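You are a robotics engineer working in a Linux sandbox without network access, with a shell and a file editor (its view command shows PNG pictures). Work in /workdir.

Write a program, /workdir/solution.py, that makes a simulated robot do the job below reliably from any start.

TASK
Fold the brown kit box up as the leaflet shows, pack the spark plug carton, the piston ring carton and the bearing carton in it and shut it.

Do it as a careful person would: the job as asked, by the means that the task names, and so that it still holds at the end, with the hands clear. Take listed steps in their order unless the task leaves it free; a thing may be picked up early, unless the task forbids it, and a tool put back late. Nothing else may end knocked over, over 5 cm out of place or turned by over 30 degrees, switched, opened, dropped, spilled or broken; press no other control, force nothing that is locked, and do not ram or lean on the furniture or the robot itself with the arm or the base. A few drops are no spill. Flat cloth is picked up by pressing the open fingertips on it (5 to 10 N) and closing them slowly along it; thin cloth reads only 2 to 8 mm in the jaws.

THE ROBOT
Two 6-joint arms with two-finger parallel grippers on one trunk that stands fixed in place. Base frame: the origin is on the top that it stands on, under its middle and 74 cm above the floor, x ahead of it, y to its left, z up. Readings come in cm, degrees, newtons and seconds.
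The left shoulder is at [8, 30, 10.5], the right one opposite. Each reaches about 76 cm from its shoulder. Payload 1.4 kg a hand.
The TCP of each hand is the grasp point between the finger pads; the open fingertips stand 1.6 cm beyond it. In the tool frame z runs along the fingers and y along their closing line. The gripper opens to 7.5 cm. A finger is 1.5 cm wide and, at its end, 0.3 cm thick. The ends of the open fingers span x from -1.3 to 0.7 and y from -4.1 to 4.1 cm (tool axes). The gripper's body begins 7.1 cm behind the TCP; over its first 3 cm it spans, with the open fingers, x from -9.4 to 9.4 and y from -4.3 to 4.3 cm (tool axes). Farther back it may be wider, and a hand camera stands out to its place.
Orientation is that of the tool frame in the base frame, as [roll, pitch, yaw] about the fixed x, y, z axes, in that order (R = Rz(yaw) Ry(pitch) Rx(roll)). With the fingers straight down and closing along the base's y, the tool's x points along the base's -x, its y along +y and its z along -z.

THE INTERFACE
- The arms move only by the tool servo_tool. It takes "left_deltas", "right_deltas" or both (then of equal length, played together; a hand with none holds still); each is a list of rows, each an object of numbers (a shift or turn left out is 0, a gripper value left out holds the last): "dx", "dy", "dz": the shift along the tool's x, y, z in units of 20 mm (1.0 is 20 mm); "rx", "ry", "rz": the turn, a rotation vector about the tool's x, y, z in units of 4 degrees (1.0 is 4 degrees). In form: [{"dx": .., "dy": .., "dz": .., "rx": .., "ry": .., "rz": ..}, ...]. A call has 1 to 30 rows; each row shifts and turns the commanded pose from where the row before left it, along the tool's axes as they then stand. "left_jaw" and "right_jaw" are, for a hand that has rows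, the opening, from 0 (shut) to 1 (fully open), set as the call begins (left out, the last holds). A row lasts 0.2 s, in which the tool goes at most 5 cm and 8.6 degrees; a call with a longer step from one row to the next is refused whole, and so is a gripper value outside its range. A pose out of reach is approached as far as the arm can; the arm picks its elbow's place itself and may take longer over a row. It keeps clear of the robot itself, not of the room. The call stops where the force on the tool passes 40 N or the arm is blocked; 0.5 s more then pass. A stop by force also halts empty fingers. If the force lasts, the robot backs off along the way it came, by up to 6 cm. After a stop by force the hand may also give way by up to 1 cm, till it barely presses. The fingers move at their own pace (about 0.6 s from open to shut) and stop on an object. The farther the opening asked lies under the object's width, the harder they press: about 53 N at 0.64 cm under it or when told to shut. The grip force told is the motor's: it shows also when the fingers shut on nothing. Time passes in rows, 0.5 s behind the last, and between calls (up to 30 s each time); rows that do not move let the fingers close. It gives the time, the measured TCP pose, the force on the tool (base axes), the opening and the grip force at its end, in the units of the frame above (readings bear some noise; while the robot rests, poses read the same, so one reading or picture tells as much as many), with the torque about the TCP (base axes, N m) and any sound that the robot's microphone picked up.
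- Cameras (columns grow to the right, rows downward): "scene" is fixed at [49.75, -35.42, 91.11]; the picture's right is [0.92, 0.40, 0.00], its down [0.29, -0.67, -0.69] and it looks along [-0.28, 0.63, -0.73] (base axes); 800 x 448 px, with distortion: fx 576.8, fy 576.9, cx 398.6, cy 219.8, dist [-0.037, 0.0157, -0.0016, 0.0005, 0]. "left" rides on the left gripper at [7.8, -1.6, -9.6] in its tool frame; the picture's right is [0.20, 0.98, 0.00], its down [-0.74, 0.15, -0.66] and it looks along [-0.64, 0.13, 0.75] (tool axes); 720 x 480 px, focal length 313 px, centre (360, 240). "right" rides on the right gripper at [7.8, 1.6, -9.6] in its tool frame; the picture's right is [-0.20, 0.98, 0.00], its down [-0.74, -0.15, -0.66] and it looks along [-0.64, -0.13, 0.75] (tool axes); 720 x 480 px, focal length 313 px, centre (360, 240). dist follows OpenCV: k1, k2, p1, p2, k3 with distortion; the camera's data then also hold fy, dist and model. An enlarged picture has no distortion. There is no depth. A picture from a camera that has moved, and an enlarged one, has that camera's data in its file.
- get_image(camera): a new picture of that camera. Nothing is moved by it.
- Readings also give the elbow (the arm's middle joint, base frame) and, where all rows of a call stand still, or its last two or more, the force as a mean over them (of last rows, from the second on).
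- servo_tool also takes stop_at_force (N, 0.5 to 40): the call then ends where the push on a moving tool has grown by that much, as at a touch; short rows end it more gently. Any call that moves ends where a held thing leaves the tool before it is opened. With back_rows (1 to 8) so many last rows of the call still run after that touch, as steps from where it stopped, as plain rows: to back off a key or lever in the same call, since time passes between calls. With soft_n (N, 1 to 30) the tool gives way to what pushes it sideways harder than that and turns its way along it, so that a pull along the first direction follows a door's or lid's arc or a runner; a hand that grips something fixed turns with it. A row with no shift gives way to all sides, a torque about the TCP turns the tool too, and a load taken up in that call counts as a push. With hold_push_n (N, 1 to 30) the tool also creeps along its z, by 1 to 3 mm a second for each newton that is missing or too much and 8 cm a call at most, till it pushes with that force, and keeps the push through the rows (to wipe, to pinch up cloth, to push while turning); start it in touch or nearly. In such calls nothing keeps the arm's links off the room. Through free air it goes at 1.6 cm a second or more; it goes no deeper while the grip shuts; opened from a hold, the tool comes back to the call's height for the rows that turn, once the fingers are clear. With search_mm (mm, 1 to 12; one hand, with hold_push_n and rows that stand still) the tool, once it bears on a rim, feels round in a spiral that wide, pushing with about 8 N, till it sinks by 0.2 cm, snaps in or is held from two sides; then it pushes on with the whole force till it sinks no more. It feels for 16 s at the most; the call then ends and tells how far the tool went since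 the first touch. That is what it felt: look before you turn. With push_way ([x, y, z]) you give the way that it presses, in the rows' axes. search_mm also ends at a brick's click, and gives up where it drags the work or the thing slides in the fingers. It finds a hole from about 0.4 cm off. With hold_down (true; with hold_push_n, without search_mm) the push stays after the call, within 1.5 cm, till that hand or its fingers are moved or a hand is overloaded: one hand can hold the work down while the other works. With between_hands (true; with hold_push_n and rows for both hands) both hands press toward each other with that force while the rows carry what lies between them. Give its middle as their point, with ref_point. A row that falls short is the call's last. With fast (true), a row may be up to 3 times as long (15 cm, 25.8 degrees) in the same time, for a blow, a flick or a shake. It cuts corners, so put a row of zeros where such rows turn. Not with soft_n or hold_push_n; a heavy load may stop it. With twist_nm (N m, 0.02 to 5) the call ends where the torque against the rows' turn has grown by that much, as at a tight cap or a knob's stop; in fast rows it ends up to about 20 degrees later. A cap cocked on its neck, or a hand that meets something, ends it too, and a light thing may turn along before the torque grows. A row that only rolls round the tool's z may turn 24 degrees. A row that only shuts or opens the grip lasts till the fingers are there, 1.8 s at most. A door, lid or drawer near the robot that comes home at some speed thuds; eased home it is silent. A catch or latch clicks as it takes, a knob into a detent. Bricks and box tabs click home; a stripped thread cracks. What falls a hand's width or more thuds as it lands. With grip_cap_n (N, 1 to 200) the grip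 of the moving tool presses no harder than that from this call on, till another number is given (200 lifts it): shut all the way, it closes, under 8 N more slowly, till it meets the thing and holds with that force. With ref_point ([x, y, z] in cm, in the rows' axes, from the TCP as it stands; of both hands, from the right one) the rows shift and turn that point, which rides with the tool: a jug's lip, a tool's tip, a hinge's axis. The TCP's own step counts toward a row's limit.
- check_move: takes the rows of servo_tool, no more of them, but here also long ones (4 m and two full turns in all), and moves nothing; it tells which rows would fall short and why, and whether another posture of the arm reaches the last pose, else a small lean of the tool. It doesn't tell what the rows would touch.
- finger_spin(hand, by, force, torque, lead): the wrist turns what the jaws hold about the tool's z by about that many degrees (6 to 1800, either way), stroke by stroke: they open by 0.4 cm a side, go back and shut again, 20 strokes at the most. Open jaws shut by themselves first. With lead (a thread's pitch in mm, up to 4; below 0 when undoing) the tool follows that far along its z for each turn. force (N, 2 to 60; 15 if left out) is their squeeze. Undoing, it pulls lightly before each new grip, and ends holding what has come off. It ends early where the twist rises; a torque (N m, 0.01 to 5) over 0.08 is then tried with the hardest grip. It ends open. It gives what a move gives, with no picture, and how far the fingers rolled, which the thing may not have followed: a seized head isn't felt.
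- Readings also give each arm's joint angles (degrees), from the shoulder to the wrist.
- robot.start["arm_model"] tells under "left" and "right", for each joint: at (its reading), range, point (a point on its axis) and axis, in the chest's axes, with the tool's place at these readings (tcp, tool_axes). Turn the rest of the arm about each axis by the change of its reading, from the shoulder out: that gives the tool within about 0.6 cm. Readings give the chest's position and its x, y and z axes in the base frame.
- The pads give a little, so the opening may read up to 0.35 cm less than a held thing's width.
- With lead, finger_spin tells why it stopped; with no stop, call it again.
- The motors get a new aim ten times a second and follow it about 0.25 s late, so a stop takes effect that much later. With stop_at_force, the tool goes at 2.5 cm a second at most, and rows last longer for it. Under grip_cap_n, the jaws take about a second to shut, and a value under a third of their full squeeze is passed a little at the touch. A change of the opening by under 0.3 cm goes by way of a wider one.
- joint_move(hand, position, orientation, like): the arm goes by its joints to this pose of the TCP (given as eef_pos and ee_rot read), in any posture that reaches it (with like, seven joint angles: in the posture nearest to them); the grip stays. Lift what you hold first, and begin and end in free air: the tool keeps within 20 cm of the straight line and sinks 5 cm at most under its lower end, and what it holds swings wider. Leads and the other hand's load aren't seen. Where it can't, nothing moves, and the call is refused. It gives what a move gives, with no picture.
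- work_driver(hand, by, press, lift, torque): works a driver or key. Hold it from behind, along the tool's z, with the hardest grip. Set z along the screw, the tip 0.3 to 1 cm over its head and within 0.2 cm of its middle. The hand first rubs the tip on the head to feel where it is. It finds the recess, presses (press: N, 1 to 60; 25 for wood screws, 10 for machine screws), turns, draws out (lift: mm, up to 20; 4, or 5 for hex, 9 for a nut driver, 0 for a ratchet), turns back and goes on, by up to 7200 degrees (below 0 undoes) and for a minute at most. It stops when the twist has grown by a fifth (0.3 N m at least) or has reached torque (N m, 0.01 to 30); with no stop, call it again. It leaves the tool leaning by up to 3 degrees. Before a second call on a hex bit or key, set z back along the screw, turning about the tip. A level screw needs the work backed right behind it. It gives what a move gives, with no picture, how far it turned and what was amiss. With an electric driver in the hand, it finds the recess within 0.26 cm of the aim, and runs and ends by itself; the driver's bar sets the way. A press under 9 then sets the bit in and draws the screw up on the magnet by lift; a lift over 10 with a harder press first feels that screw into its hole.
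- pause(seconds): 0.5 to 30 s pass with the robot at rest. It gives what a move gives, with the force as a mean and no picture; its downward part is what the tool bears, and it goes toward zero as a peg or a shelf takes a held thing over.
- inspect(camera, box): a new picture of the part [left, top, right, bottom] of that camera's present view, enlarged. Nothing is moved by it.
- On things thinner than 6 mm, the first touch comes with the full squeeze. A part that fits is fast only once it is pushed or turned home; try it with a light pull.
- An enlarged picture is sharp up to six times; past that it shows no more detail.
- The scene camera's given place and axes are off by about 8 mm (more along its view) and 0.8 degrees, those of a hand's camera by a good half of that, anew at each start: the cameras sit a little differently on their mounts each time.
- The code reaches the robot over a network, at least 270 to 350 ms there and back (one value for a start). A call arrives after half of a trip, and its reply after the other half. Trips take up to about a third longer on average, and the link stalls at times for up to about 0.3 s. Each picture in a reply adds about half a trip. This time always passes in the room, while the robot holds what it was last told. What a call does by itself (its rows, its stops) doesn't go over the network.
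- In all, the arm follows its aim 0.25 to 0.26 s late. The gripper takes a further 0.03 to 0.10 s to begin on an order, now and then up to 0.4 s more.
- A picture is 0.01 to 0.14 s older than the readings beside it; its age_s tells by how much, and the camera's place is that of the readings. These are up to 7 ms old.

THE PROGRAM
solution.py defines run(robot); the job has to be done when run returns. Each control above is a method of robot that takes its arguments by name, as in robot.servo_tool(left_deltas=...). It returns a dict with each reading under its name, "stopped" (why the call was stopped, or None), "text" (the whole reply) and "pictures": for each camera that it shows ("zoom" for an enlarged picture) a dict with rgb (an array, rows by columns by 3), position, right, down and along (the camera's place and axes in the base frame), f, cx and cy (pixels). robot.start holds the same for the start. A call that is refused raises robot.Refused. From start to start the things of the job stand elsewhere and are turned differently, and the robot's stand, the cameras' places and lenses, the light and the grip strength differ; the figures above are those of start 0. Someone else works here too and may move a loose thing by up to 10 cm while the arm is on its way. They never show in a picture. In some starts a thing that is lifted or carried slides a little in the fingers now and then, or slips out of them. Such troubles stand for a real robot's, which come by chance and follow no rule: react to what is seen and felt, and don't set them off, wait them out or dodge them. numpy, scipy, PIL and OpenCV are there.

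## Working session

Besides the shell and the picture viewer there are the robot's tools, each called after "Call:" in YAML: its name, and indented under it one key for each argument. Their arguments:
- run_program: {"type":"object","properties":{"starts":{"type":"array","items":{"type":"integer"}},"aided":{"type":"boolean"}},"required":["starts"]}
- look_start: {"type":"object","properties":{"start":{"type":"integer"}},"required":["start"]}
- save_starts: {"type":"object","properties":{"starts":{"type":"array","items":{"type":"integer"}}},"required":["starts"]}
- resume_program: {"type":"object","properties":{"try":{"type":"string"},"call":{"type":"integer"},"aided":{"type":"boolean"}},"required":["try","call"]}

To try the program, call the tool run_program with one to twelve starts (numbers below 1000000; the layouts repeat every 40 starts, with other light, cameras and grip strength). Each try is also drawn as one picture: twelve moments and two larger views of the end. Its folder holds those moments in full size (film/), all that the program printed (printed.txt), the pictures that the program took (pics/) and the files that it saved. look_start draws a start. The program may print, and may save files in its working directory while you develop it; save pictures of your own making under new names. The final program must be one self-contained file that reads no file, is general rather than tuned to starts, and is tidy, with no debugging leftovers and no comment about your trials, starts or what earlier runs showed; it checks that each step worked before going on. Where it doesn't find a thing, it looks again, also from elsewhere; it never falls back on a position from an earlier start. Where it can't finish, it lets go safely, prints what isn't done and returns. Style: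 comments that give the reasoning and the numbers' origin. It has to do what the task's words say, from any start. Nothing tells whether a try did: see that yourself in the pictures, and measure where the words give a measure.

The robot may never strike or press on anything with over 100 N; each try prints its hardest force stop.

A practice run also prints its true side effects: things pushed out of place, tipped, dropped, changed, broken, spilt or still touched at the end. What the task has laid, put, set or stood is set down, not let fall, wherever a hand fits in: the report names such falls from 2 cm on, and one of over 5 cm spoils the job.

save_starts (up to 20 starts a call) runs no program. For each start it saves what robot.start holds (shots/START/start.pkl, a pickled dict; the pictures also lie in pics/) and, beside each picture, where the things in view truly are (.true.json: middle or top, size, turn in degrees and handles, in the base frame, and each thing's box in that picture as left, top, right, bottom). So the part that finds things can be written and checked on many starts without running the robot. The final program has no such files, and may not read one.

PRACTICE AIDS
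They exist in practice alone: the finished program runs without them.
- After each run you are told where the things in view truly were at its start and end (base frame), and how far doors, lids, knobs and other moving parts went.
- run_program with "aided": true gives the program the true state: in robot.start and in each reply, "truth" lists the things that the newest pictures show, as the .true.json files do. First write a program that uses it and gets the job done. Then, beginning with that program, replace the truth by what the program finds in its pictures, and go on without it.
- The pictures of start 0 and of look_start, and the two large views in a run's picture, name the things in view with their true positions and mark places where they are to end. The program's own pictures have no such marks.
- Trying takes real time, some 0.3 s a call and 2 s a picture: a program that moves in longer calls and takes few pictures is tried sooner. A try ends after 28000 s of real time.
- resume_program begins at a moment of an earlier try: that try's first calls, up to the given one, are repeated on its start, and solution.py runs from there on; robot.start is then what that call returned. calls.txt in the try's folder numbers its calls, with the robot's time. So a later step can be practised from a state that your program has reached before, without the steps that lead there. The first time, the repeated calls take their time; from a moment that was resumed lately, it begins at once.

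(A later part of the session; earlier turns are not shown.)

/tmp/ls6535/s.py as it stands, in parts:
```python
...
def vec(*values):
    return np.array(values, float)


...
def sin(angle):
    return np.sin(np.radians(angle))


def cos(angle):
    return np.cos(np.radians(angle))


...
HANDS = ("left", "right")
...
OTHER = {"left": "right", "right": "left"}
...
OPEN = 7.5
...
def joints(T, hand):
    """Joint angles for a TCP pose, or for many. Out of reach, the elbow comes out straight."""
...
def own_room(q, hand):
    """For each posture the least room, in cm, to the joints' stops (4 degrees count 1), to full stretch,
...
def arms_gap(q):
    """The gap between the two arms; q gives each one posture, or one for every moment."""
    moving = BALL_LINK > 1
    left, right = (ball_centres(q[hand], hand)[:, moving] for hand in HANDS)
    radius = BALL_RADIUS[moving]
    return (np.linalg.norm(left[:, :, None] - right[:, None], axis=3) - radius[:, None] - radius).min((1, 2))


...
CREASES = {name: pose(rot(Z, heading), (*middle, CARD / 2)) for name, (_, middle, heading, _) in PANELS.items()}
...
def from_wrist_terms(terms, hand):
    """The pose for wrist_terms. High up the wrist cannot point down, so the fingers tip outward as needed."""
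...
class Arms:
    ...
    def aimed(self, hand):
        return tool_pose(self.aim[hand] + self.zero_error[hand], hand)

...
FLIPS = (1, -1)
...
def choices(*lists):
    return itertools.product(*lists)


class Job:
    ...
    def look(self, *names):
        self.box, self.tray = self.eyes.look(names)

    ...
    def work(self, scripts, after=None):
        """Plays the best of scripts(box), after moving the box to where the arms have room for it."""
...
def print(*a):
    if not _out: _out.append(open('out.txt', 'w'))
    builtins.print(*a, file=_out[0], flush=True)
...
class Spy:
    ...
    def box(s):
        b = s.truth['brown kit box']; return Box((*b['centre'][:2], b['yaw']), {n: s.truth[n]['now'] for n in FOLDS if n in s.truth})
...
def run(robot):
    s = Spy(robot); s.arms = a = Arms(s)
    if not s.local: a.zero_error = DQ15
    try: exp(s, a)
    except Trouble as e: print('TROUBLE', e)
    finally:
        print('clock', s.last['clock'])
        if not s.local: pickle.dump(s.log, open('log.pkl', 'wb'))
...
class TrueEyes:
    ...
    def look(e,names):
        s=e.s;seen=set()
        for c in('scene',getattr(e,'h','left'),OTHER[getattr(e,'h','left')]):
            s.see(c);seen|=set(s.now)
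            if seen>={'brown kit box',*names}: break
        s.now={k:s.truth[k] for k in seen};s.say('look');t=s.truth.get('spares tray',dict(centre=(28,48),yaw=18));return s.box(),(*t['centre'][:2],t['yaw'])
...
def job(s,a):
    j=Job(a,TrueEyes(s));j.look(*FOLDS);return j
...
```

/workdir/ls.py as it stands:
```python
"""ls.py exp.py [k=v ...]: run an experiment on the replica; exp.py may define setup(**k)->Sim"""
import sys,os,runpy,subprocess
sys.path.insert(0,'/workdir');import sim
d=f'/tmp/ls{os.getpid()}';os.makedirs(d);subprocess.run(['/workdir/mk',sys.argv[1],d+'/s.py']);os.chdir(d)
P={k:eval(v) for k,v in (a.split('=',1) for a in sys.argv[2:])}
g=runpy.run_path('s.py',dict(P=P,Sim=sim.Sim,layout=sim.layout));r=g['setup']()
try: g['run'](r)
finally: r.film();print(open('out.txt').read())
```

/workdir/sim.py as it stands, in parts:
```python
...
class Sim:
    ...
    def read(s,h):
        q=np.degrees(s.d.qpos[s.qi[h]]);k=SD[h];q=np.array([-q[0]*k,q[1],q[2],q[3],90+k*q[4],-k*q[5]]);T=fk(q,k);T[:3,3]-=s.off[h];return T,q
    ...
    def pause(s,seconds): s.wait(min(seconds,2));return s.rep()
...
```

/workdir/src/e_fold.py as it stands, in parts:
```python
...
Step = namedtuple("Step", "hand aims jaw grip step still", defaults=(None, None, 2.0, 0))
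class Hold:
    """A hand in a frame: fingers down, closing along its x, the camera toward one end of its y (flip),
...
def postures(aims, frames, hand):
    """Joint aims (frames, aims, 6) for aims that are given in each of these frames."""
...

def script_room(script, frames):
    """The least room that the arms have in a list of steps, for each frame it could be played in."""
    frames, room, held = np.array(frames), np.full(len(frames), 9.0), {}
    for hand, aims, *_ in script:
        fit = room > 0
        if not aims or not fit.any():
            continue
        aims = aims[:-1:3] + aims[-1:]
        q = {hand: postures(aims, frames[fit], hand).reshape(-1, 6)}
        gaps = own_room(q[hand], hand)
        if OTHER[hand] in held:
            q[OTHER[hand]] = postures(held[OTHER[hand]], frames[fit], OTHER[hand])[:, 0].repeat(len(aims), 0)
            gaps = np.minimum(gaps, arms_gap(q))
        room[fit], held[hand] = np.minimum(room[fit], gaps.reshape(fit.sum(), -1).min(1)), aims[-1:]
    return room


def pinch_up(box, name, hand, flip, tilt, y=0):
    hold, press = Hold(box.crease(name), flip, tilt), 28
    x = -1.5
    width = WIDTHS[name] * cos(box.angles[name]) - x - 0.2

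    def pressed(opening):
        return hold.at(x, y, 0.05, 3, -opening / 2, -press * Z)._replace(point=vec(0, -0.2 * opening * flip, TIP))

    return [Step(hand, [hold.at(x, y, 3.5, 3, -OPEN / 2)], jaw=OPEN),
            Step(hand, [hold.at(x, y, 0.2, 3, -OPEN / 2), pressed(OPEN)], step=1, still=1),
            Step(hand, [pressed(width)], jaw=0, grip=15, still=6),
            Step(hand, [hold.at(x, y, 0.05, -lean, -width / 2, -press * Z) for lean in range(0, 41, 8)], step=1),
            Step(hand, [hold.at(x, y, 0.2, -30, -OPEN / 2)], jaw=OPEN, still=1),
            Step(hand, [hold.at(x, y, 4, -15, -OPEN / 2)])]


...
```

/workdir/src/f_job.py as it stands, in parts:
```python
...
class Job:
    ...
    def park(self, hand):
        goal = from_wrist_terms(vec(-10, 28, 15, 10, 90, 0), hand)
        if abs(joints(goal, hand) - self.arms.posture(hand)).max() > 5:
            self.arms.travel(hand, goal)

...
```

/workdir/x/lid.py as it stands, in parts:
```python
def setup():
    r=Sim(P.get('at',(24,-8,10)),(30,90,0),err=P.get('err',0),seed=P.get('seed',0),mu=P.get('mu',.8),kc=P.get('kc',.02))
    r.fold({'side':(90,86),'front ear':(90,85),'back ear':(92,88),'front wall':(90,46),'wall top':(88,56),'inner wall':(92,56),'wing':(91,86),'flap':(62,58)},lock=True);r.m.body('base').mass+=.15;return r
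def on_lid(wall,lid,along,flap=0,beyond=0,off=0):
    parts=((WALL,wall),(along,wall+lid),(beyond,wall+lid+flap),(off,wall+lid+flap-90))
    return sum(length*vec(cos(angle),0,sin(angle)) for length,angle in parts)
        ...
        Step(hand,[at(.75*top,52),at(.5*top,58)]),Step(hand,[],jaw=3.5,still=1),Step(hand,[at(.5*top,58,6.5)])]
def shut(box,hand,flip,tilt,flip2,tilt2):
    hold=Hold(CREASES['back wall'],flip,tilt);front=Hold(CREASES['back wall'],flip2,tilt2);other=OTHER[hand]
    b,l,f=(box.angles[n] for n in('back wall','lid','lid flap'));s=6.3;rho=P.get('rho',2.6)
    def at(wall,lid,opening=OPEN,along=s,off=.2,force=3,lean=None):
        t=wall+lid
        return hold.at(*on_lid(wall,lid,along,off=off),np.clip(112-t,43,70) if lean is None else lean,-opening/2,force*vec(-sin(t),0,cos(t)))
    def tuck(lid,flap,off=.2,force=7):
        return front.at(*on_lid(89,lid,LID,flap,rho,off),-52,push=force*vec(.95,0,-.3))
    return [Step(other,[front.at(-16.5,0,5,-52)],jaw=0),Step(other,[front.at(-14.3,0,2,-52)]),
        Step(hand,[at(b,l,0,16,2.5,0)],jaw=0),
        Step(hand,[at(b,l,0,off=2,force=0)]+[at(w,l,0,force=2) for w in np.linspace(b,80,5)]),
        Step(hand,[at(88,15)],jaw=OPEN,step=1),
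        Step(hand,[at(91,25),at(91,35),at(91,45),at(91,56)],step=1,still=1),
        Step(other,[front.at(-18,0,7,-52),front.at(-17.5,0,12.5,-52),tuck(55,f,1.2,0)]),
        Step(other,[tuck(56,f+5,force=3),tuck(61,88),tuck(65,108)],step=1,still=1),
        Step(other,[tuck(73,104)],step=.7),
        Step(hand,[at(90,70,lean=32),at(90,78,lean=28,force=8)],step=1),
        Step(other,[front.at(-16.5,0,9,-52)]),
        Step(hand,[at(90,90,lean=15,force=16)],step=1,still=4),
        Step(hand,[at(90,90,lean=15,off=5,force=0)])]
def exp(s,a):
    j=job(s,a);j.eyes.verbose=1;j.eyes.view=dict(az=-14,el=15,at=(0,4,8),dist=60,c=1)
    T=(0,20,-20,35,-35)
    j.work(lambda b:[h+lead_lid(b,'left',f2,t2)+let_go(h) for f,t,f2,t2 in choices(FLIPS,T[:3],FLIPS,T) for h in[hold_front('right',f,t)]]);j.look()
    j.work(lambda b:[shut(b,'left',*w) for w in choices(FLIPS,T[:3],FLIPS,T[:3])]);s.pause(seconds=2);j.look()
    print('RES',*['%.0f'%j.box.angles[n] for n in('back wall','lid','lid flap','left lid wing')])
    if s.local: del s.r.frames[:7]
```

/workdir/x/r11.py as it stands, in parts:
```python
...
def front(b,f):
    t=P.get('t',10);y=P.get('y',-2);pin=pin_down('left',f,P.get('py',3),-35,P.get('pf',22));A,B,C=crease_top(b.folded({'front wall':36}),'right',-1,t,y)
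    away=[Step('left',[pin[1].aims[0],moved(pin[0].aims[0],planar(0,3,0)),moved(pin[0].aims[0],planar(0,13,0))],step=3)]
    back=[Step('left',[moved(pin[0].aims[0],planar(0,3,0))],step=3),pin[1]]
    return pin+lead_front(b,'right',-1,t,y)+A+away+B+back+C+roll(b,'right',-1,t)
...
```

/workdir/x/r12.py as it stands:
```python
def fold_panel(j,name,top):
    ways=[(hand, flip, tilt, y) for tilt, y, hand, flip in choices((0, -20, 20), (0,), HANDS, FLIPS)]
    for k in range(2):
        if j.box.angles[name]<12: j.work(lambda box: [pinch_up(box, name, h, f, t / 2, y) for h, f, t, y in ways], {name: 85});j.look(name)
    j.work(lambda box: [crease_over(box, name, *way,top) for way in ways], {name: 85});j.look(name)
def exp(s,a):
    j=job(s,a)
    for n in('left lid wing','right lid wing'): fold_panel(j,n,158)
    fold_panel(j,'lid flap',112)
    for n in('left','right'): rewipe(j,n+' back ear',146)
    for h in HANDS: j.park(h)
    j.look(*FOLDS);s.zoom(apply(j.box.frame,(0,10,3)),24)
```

Call:
resume_program:
  try: "041_start15"
  call: 344
  aided: true

```text
start 15: the program ran to its end; ended at 726 s after 27 calls; force stops 0; side effects: kit tray was pushed out of place; picture: runs/042_start15/film.png
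truly, at the start (base frame, cm): brown kit box middle [27.0, -10.2, 0.2], turned 138.0 degrees; spark plug carton middle [29.8, 34.4, 1.5], turned 13.0 degrees; brown kit box inside top [26.8, -10.3, 0.3], turned 138.0 degrees; piston ring carton middle [31.6, 26.9, 1.3], turned 13.0 degrees; bearing carton middle [33.6, 18.7, 1.4], turned 13.0 degrees; spares tray middle [31.7, 26.5, 0.5], turned 13.0 degrees; brown kit box left back ear middle [29.3, -25.2, 0.2], turned to 0.0 degrees (shut 90.0, open 0.0); brown kit box left side middle [35.7, -18.2, 0.2], turned to -0.0 degrees (shut 90.0, open 0.0); brown kit box left lid wing middle [22.1, -31.4, 0.2], turned to 0.0 degrees (shut 90.0, open 0.0); brown kit box left front ear middle [42.1, -11.1, 0.2], turned to -0.0 degrees (shut 90.0, open 0.0); brown kit box back wall middle [20.5, -17.3, 0.2], turned to -0.0 degrees (shut 90.0, open 0.0); brown kit box lid middle [14.4, -24.0, 0.2], turned to 0.0 degrees (shut 90.0, open 0.0); brown kit box front wall middle [33.4, -3.1, 0.2], turned to -0.0 degrees (shut 90.0, open 0.0); brown kit box inner wall middle [37.4, 1.3, 0.2], turned to 0.0 degrees (shut 90.0, open 0.0); brown kit box right front ear middle [24.6, 4.7, 0.2], turned to -0.0 degrees (shut 90.0, open 0.0); brown kit box wall top middle [35.4, -0.9, 0.2], turned to -0.0 degrees (shut 90.0, open 0.0)
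truly, at the end (base frame, cm): brown kit box middle [18.1, -12.7, 0.2], turned -39.0 degrees; spark plug carton middle [26.0, 55.6, 1.5], turned 18.0 degrees; brown kit box inside top [18.2, -12.6, 0.3], turned -39.0 degrees; piston ring carton middle [28.4, 48.2, 1.3], turned 18.0 degrees; bearing carton middle [30.9, 40.2, 1.4], turned 18.0 degrees; brown kit box left lid wing middle [21.7, 8.6, 0.9], turned to 23.1 degrees (shut 90.0, open 0.0); brown kit box lid middle [29.8, 1.8, 0.2], turned to 0.2 degrees (shut 90.0, open 0.0); brown kit box left back ear middle [17.7, -3.4, 2.7], turned to 80.6 degrees (shut 90.0, open 0.0); brown kit box lid flap middle [35.1, 8.5, 0.2], turned to 0.5 degrees (shut 90.0, open 0.0); brown kit box back wall middle [24.1, -5.3, 0.2], turned to -0.2 degrees (shut 90.0, open 0.0); brown kit box left side middle [11.0, -7.1, 2.8], turned to 91.4 degrees (shut 90.0, open 0.0); spares tray middle [28.5, 47.9, 0.5], turned 18.0 degrees; brown kit box right back ear middle [27.3, -11.2, 2.7], turned to 82.5 degrees (shut 90.0, open 0.0); brown kit box right lid wing middle [38.3, -4.6, 0.2], turned to 0.5 degrees (shut 90.0, open 0.0); brown kit box inner wall middle [14.3, -17.6, 3.0], turned to 98.4 degrees (shut 90.0, open 0.0); brown kit box wall top middle [14.0, -17.9, 5.5], turned to 80.7 degrees (shut 90.0, open 0.0)
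truly, parts that move: brown kit box left back ear turns from 90 (shut) to 0 (open) degrees: 0 at the start, 0 to 80.7 on the way, 80.6 at the end; brown kit box left side turns from 90 (shut) to 0 (open) degrees: -0 at the start, -0 to 91.5 on the way, 91.4 at the end; brown kit box left lid wing turns from 90 (shut) to 0 (open) degrees: 0 at the start, 0 to 44.9 on the way, 23.1 at the end; brown kit box left front ear turns from 90 (shut) to 0 (open) degrees: -0 at the start, -0 to -0 on the way, -0 at the end; brown kit box back wall turns from 90 (shut) to 0 (open) degrees: -0 at the start, -0.5 to 0.2 on the way, -0.2 at the end; brown kit box lid turns from 90 (shut) to 0 (open) degrees: 0 at the start, -0.1 to 0.2 on the way, 0.2 at the end; brown kit box front wall turns from 90 (shut) to 0 (open) degrees: -0 at the start, -0 to 90.6 on the way, 89.5 at the end; brown kit box inner wall turns from 90 (shut) to 0 (open) degrees: 0 at the start, 0 to 108.9 on the way, 98.4 at the end
```

```bash
cd /workdir && ./pr | cut -c1-250
```

```text
3 look | [19.8,-6.1,0.2] 19.0  ls=89 iw=99 fw=90 rs=91 wt=81 rbe=83 
goal [30. -4. 20.] [3.71] here -2.2
10 look | [29.3,-4.7,0.2] 20.0  ls=89 iw=98 fw=90 rs=91 lbe=81 wt=81 rbe=83 
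17 look | [29.8,-4.8,0.2] 18.0  ls=89 iw=98 llw=23 fw=90 lbe=81 wt=81 rbe=82 
goal [ 18. -13. -40.] [2.78] here -0.1
24 look | [18.1,-12.7,0.2] -39.0  ls=91 iw=98 llw=23 fw=90 rs=91 lbe=81 wt=81 rbe=82 
  ! 27 ['right hand out of reach, approached as far as the arm can: row 2 (row 2: the arm would meet the other arm; short by 0.3 cm and 0.0 degrees)']
TROUBLE a pose was out of reach
clock 725.4
```

```bash
cd /workdir && cat lg.py; tail -12 runs/042_start15/calls.txt | cut -c1-150; cat > /tmp/q.py <<'E'
import subprocess,pickle
exec(subprocess.run('cat src/[a-f]_*.py',shell=True,capture_output=True,text=True).stdout)
np.set_printoptions(precision=1,suppress=True,linewidth=200)
L=pickle.load(open('runs/042_start15/log.pkl','rb'))
for i,e in enumerate(L):
    if i<15 or e['name']!='servo_tool': continue
    q={h:np.delete(e['read'][h+'_joint angles'],2) for h in HANDS}
    print(i,[k for k in e['args'] if 'deltas' in k],*[(e['read'][h+'_eef_pos'],q[h]) for h in HANDS],arms_gap(q))
E
python3 /tmp/q.py
```

```text
import sys,glob,pickle,subprocess
exec(subprocess.run('cat src/[a-e]_*.py src/dev.py',shell=True,capture_output=True,text=True).stdout.replace('def print(','def _p('))
d=sorted(glob.glob('runs/*'))[-1] if len(sys.argv)<4 else glob.glob(f'runs/{sys.argv[3]}*')[0];L=pickle.load(open(d+'/log.pkl','rb'));B=np.eye(4);f=lambda v:str(np.round(v,1).tolist()).replace(' ','')
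for i,l in enumerate(L):
    b=l['truth'].get('brown kit box')
    if b: B=planar(*b['centre'][:2],b['yaw'])
    if int(sys.argv[1])<=i<=int(sys.argv[2]) and l['name']=='servo_tool':
        r=l['read'];o=[]
        for h in HANDS:
            if h+'_deltas' in l['args']:
                q=joints(pose(Rotation.from_euler('xyz',r[h+'_ee_rot'],degrees=True).as_matrix(),r[h+'_eef_pos']),h)+DQ15[h]
                o+=[h[0],len(l['args'][h+'_deltas']),f(apply(np.linalg.inv(B)@tool_pose(q,h),TIP*Z)),'F'+f(B[:3,:3].T@r[h+'_contact_force']),r[h+'_opening']]
        print(i,*o,b and (f(b['centre']),b['yaw']),' '.join(f"{short(k)}={t['now']:.0f}" for k,t in l['truth'].items() if abs(t.get('now',0))>1.5))
360 700.4 s servo_tool
361 700.7 s get_image
362 704.4 s servo_tool
363 705.8 s servo_tool
364 708.2 s servo_tool
365 711.6 s servo_tool
366 713.0 s servo_tool
367 714.4 s servo_tool
368 714.7 s get_image
369 719.8 s servo_tool
370 724.2 s servo_tool
371 725.4 s servo_tool
15 ['left_deltas'] ([13.11, 10.99, 4.01], array([ 52.7,   6.2, 122.9,  61.1,  64.8, -18. ])) ([33.85, -34.29, 16.51], array([-9.3,  2.6, 91.9, 74.9, 89.8,  2.6])) [29.2]
16 ['left_deltas'] ([12.99, 10.49, 7.03], array([ 63.1,  -2.6, 120.3,  63.1,  79.5,  -5.4])) ([33.85, -34.29, 16.52], array([-9.3,  2.6, 91.9, 74.9, 89.8,  2.6])) [26.1]
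18 ['left_deltas'] ([20.66, -8.26, 10.62], array([70.5, 19.8, 85.8, 52.7, 93.6,  0.2])) ([33.86, -34.28, 16.52], array([-9.3,  2.6, 91.8, 74.9, 89.8,  2.6])) [12.5]
19 ['left_deltas'] ([20.79, -8.24, 4.94], array([68.8, 22. , 95.7, 41. , 89.8,  0. ])) ([33.86, -34.29, 16.52], array([-9.3,  2.6, 91.8, 74.9, 89.8,  2.6])) [12.1]
20 ['left_deltas'] ([20.88, -8.22, 4.89], array([68.7, 22.1, 95.7, 41. , 89.8, -0.7])) ([33.86, -34.29, 16.52], array([-9.3,  2.6, 91.8, 74.9, 89.8,  2.6])) [12.2]
21 ['left_deltas'] ([10.94, -7.68, 4.99], array([ 81.6,  19.9,  97.6,  49.3,  77.3, -44.1])) ([33.87, -34.29, 16.52], array([-9.3,  2.6, 91.8, 74.9, 89.8,  2.6])) [10.2]
22 ['left_deltas'] ([10.9, -7.7, 4.99], array([ 81.6,  19.9,  97.6,  49.3,  77.3, -44.3])) ([33.87, -34.29, 16.52], array([-9.3,  2.6, 91.8, 75. , 89.8,  2.6])) [10.2]
23 ['left_deltas'] ([10.71, -7.27, 10.5], array([ 82.7,  15.5,  90.9,  58.4,  79.4, -43.9])) ([33.87, -34.29, 16.53], array([-9.3,  2.7, 91.8, 75. , 89.8,  2.6])) [10.9]
25 ['left_deltas'] ([33.35, 34.62, 16.98], array([-7.5,  1.3, 92.2, 75.4, 94.5,  4.3])) ([33.88, -34.29, 16.53], array([-9.3,  2.7, 91.8, 75. , 89.8,  2.5])) [49.9]
26 ['right_deltas'] ([33.35, 34.63, 17.0], array([-7.5,  1.3, 92.2, 75.4, 94.5,  4.3])) ([19.29, 12.45, 6.99], array([ 84.6,  48.4,  54.3,  76.2, 130.7,  29.2])) [-0.1]
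27 ['right_deltas'] ([33.36, 34.63, 17.01], array([-7.5,  1.3, 92.2, 75.4, 94.5,  4.3])) ([19.28, 12.5, 4.5], array([ 84.6,  48.8,  59.4,  70.8, 130.7,  29.2])) [0.]
```

```bash
cd /workdir && python3 - <<'E'
s=open('src/e_fold.py').read()
a=s.index('def script_room');b=s.index('def pinch_up')
s=s[:a]+'''def parked(hand):
    return from_wrist_terms(vec(-10, 28, 15, 10, 90, 0), hand)


def script_room(script, frames):
    """The least room that the arms have in a list of steps, for each frame it could be played in.
    A hand that pushes is checked both where it is and where it is aimed."""
    frames, room = np.array(frames), np.full(len(frames), 9.0)
    held = {hand: np.tile(joints(parked(hand), hand), (2, len(frames), 1)) for hand in HANDS}
    for hand, aims, *_ in script:
        aims = aims[:-1:3] + aims[-1:]
        for loaded in (0, 1):
            fit = room > 0
            if not aims or not fit.any():
                continue
            q = postures([aim._replace(force=aim.force * loaded) for aim in aims], frames[fit], hand)
            held[hand][loaded, fit], q = q[:, -1], q.reshape(-1, 6)
            other = held[OTHER[hand]][loaded, fit].repeat(len(aims), 0)
            gaps = np.minimum(own_room(q, hand), arms_gap({hand: q, OTHER[hand]: other}) - 0.5)
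            room[fit] = np.minimum(room[fit], gaps.reshape(fit.sum(), -1).min(1))
    return room


'''+s[b:]
open('src/e_fold.py','w').write(s)
s=open('src/f_job.py').read()
s=s.replace("goal = from_wrist_terms(vec(-10, 28, 15, 10, 90, 0), hand)","goal = parked(hand)")
open('src/f_job.py','w').write(s)
E
./mk x/r12.py
```

```text
(no output)
```

Call:
resume_program:
  try: "042_start15"
  call: 361
  aided: true

```text
start 15: the program ran to its end; ended at 970 s after 107 calls; force stops 0; side effects: kit tray was pushed out of place; picture: runs/043_start15/film.png
truly, at the start (base frame, cm): brown kit box middle [27.0, -10.2, 0.2], turned 138.0 degrees; spark plug carton middle [29.8, 34.4, 1.5], turned 13.0 degrees; brown kit box inside top [26.8, -10.3, 0.3], turned 138.0 degrees; piston ring carton middle [31.6, 26.9, 1.3], turned 13.0 degrees; bearing carton middle [33.6, 18.7, 1.4], turned 13.0 degrees; spares tray middle [31.7, 26.5, 0.5], turned 13.0 degrees; brown kit box left back ear middle [29.3, -25.2, 0.2], turned to 0.0 degrees (shut 90.0, open 0.0); brown kit box left side middle [35.7, -18.2, 0.2], turned to -0.0 degrees (shut 90.0, open 0.0); brown kit box left lid wing middle [22.1, -31.4, 0.2], turned to 0.0 degrees (shut 90.0, open 0.0); brown kit box left front ear middle [42.1, -11.1, 0.2], turned to -0.0 degrees (shut 90.0, open 0.0); brown kit box back wall middle [20.5, -17.3, 0.2], turned to -0.0 degrees (shut 90.0, open 0.0); brown kit box lid middle [14.4, -24.0, 0.2], turned to 0.0 degrees (shut 90.0, open 0.0); brown kit box front wall middle [33.4, -3.1, 0.2], turned to -0.0 degrees (shut 90.0, open 0.0); brown kit box inner wall middle [37.4, 1.3, 0.2], turned to 0.0 degrees (shut 90.0, open 0.0); brown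 kit box right front ear middle [24.6, 4.7, 0.2], turned to -0.0 degrees (shut 90.0, open 0.0); brown kit box wall top middle [35.4, -0.9, 0.2], turned to -0.0 degrees (shut 90.0, open 0.0)
truly, at the end (base frame, cm): brown kit box middle [24.1, 20.2, 0.2], turned -178.0 degrees; spark plug carton middle [26.0, 55.6, 1.5], turned 18.0 degrees; brown kit box inside top [24.1, 20.0, 0.3], turned -178.0 degrees; piston ring carton middle [28.4, 48.2, 1.3], turned 18.0 degrees; bearing carton middle [30.9, 40.2, 1.4], turned 18.0 degrees; brown kit box wall top middle [23.8, 26.8, 5.5], turned to 81.0 degrees (shut 90.0, open 0.0); brown kit box front wall middle [23.8, 27.1, 2.8], turned to 89.5 degrees (shut 90.0, open 0.0); brown kit box inner wall middle [23.8, 26.4, 2.9], turned to 98.2 degrees (shut 90.0, open 0.0); brown kit box left side middle [33.2, 20.6, 2.8], turned to 91.4 degrees (shut 90.0, open 0.0); spares tray middle [28.5, 47.9, 0.5], turned 18.0 degrees; brown kit box left back ear middle [30.5, 13.5, 2.7], turned to 82.1 degrees (shut 90.0, open 0.0); brown kit box right side middle [15.0, 19.8, 2.8], turned to 91.3 degrees (shut 90.0, open 0.0); brown kit box right back ear middle [18.2, 13.0, 2.7], turned to 83.6 degrees (shut 90.0, open 0.0); brown kit box back wall middle [24.5, 10.6, 0.2], turned to 0.0 degrees (shut 90.0, open 0.0); brown kit box lid flap middle [25.2, -5.9, 2.1], turned to 60.5 degrees (shut 90.0, open 0.0); brown kit box left lid wing middle [33.5, 1.6, 2.1], turned to 93.0 degrees (shut 90.0, open 0.0)
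truly, parts that move: brown kit box left back ear turns from 90 (shut) to 0 (open) degrees: 0 at the start, 0 to 100 on the way, 82.1 at the end; brown kit box left side turns from 90 (shut) to 0 (open) degrees: -0 at the start, -0 to 91.5 on the way, 91.4 at the end; brown kit box left lid wing turns from 90 (shut) to 0 (open) degrees: 0 at the start, 0 to 158.5 on the way, 93 at the end; brown kit box left front ear turns from 90 (shut) to 0 (open) degrees: -0 at the start, -0 to -0 on the way, -0 at the end; brown kit box back wall turns from 90 (shut) to 0 (open) degrees: -0 at the start, -0.3 to 0.4 on the way, 0 at the end; brown kit box lid turns from 90 (shut) to 0 (open) degrees: 0 at the start, -0.1 to 1.4 on the way, -0 at the end; brown kit box front wall turns from 90 (shut) to 0 (open) degrees: -0 at the start, -0 to 89.6 on the way, 89.5 at the end; brown kit box inner wall turns from 90 (shut) to 0 (open) degrees: 0 at the start, 0 to 98.6 on the way, 98.2 at the end
```

```bash
cd /workdir && ./pr | cut -c1-250
```

```text
3 look | [29.8,-4.8,0.2] 18.0  llw=23 wt=81 lbe=81 rs=91 ls=89 iw=98 rbe=82 
goal [ 28.  17. 160.] [2.36] here -0.1
10 look | [27.8,17.2,0.2] 159.0  llw=23 wt=81 lbe=81 rs=91 ls=91 iw=98 rbe=82 
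20 look | [28.0,17.0,0.2] 158.0  llw=93 wt=81 lbe=81 iw=98 ls=91 rbe=82 
goal [ 30.  14. 170.] [4.12] here 0.0
28 look | [29.0,14.4,0.2] 169.0  llw=93 wt=81 lbe=81 rs=91 ls=91 iw=98 rbe=82 
36 look | [28.8,14.4,0.2] 170.0  llw=93 wt=81 lbe=81 rs=91 iw=98 rlw=23 fw=90 
goal [  22.   14. -150.] [1.91] here -0.3
44 look | [20.8,14.2,0.2] -151.0  llw=93 wt=81 lbe=81 rs=91 ls=92 iw=98 rlw=23 rbe=82 
53 look | [19.9,13.1,0.2] -151.0  llw=93 wt=81 lbe=80 rs=91 ls=91 iw=98 rlw=92 rbe=82 
61 look | [19.9,13.2,0.2] -151.0  llw=93 wt=81 lbe=80 ls=91 lf=27 rlw=92 rbe=82 fw=90 
70 look | [19.2,13.6,0.2] -151.0  llw=93 wt=81 lbe=80 ls=91 lf=64 rlw=92 rbe=82 fw=90 
goal [  26.   14. -170.] [3.72] here -1.4
77 look | [24.8,13.5,0.2] -170.0  llw=93 wt=81 lbe=80 rs=91 ls=92 iw=98 lf=64 rlw=92 rbe=82 
85 look | [24.3,17.2,0.2] -161.0  llw=93 wt=81 lbe=82 rs=91 iw=98 ls=91 lf=64 rlw=92 rbe=82 
goal [  26.   17. -170.] [3.69] here 0.7
93 look | [24.7,16.9,0.2] -169.0  llw=93 wt=81 lbe=82 rs=91 ls=92 iw=98 lf=64 rlw=92 rbe=82 
101 look | [24.1,20.2,0.2] -178.0  llw=93 wt=81 lbe=82 rs=91 iw=98 ls=91 lf=60 rlw=92 rbe=84 
106 look | [24.1,20.2,0.2] -178.0  llw=93 wt=81 lbe=82 rs=91 iw=98 ls=91 lf=60 rbe=84 fw=90 
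clock 968.2
```

```bash
cd /workdir && ls runs/043_start15/pics | tail -4; cp $(ls runs/043_start15/pics/*zoom*.png | tail -1) v/a.png
```

```text
527_right.json
527_right.png
528_zoom.json
528_zoom.png
```

View /workdir/v/a.png

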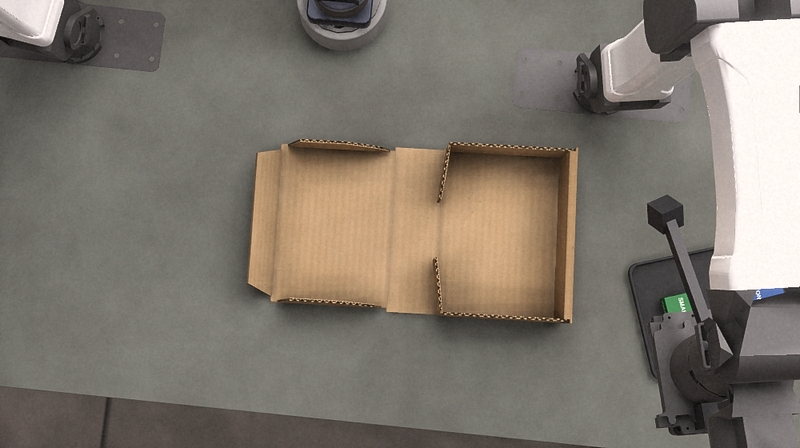

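```bash
cd /workdir
python3 - <<'E'
s=open('x/lid.py').read()
a=s.index('def shut');
s=s[:a]+'''def shut(box,hand,flip,tilt,flip2,tilt2):
    hold=Hold(CREASES['back wall'],flip,tilt);front=Hold(CREASES['back wall'],flip2,tilt2);other=OTHER[hand]
    b,l,f=(box.angles[n] for n in('back wall','lid','lid flap'));s=6.3
    def at(wall,lid,opening=OPEN,along=s,off=.2,force=3,lean=None):
        t=wall+lid
        return hold.at(*on_lid(wall,lid,along,off=off),np.clip(112-t,P.get('ll',46),70) if lean is None else lean,-opening/2,force*vec(-sin(t),0,cos(t)))
    def tuck(y,z,force=0,lean=P.get('fl',-25)): return front.at(y-6.9,0,z,lean,push=force*vec(1,0,-.2))
    return [Step(other,[front.at(-16.5,0,5,-35)],jaw=0),Step(other,[front.at(-14.5,0,2,-35)]),
        Step(hand,[at(b,l,0,16,2.5,0)],jaw=0),
        Step(hand,[at(b,l,0,off=2,force=0)]+[at(w,l,0,force=2) for w in np.linspace(b,80,5)]),
        Step(hand,[at(88,15)],jaw=OPEN,step=1),
        Step(hand,[at(91,25),at(91,35),at(91,45)],step=1,still=1),
        Step(other,[tuck(-10,5),tuck(-10,8.5)]),
        Step(hand,[at(91,P.get('l1',60))],step=1,still=1),
        Step(other,[tuck(-8,8.3),tuck(-6.6,7.5,3)],step=1),
        Step(other,[tuck(P.get('ty',-4.8),6.9,7)],step=1,still=1),
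        Step(hand,[at(90,70,lean=36,force=6),at(90,79,lean=30,force=12)],step=1),
        Step(other,[tuck(-9,7.5)]),
        Step(hand,[at(90,90,lean=15,force=16)],step=1,still=4),
        Step(hand,[at(90,90,lean=15,off=5,force=0)])]
def exp(s,a):
    j=job(s,a);j.eyes.verbose=1;j.eyes.view=dict(az=-6,el=10,at=(0,1,8),dist=50,c=1)
    T=(0,20,-20,35,-35)
    j.work(lambda b:[shut(b,'left',*w) for w in choices(FLIPS,T[:3],FLIPS,T[:3])]);s.pause(seconds=2);j.look()
    print('RES',*['%.0f'%j.box.angles[n] for n in('back wall','lid','lid flap')])
    if s.local: del s.r.frames[:2]
'''
s=s.replace("P.get('at',(24,-8,10))","P.get('at',(26,-4,-10))").replace("'flap':(62,58)","'flap':(62,58),'back wall':(26,25)")
open('x/lid.py','w').write(s)
E
cat > fl2 <<'E'
#!/bin/bash
sed -E "s/(l|r)(f|b)e=[0-9]* //g; s/(fw|wt|iw|ls|rs|llw|rlw)=[0-9]* //g; s/'[a-z ]*front ear[a-z \/]*': [0-9.]*,? ?//g; s/'front wall\/[a-z]* front ear': [0-9.]*,? ?//g; s/'//g; s/  step (.) c\[[^]]*\]/\1/; s/right/R/g; s/left/L/g; s/finger/f/g; s/ +/ /g" | cut -c1-260
E
chmod +x fl2; time python3 ls.py x/lid.py | ./fl2
```

```text
1 look | [26.0,-4.0,0.1] -10 lf=60 bw=22 
2 r r[-0.5,-9.9,5.0] F[0.9,-2.9,2.8] o-0.02 | [26.0,-4.0,0.1] -10 lf=60 bw=22 {}
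3 r r[-0.3,-7.8,2.0] F[1.5,-2.8,3.8] o-0.02 | [26.0,-4.0,0.1] -10 lf=60 bw=22 {}
4 l r[0.4,27.7,6.1] F[1.6,1.7,1.9] o-0.02 | [26.0,-4.0,0.1] -10 lf=60 bw=22 {}
5 l r[0.2,9.6,12.3] F[-4.7,5.0,-1.1] o-0.02 | [26.1,-4.5,0.5] -11 3 lf=60 lid=14 bw=68 {front wall/R f1: 1.3, L f-1/lid: 2.0}
6 l r[0.0,9.2,9.0] F[0.4,4.7,4.4] o7.49 | [26.1,-4.7,0.2] -11 lf=60 lid=15 bw=86 {front wall/R f1: 2.9, L f-1/lid: 2.2}
7 l r[0.1,5.8,7.6] F[0.1,5.3,7.0] o7.5 | [26.1,-4.7,0.1] -11 lf=60 lid=40 bw=90 {back wall/L back ear: 1.9, back wall/R back ear: 1.9, front wall/R f1: 2.6, L f-1/lid: 4.3}
8 r r[0.2,-8.8,8.8] F[0.9,-1.0,-3.2] o-0.02 | [26.1,-5.1,0.1] -11 lf=60 lid=37 bw=90 {back wall/L back ear: 0.9, back wall/R back ear: 0.9, L f-1/lid: 3.4}
9 l r[0.1,5.0,6.8] F[0.6,3.9,8.1] o7.5 | [26.2,-5.3,0.1] -11 lf=60 lid=50 bw=90 {back wall/L back ear: 1.2, back wall/R back ear: 1.2, L f-1/lid: 4.2}
10 r r[-0.5,-6.2,7.3] F[1.2,-7.3,1.7] o-0.02 | [26.2,-5.3,0.1] -11 lf=81 lid=48 bw=90 {back wall/L back ear: 1.1, back wall/R back ear: 1.1, L f-1/lid: 11.4, lid flap/R f1: 5.4}
11 r r[-0.5,-3.4,6.4] F[-1.7,-10.0,-3.3] o-0.02 | [26.3,-5.6,0.1] -11 lf=118 lid=44 bw=90 {back wall/L back ear: 1.1, back wall/R back ear: 1.2, L f-1/lid: 12.8, lid flap/R f1: 6.4}
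12 l r[0.2,5.4,7.3] F[-6.1,11.0,16.6] o7.5 | [26.4,-6.4,0.1] -12 lf=133 lid=52 bw=90 {L f-1/lid: 15.8, lid flap/R f1: 5.4}
13 r r[-0.5,-7.9,6.8] F[3.6,2.0,-1.1] o-0.02 | [26.4,-6.4,0.1] -12 lf=61 lid=72 bw=83 {L back ear/L lid wing: 2.3, R back ear/R lid wing: 1.9, L f-1/lid: 11.0, lid flap/R f1: 2.0}
14 l r[0.2,5.3,6.1] F[-4.2,4.4,17.1] o7.5 | [26.4,-6.3,0.1] -12 lf=33 lid=81 bw=85 {back wall/L back ear: 0.4, L back ear/L lid wing: 7.4, R back ear/R lid wing: 7.4, L f-1/lid: 17.5, lid flap/R f1: 5.9}
15 l r[0.1,8.8,9.9] F[-0.5,1.4,-2.1] o7.49 | [25.4,-8.3,0.1] -12 lf=45 lid=53 bw=72 {L f-1/lid: 1.0}
17 look | [25.4,-8.3,0.1] -12 lid=53 lf=45 bw=72 
RES 72 53 45
clock 29.239999999994673

real	0m10.460s
user	0m10.185s
sys	0m0.210s
```

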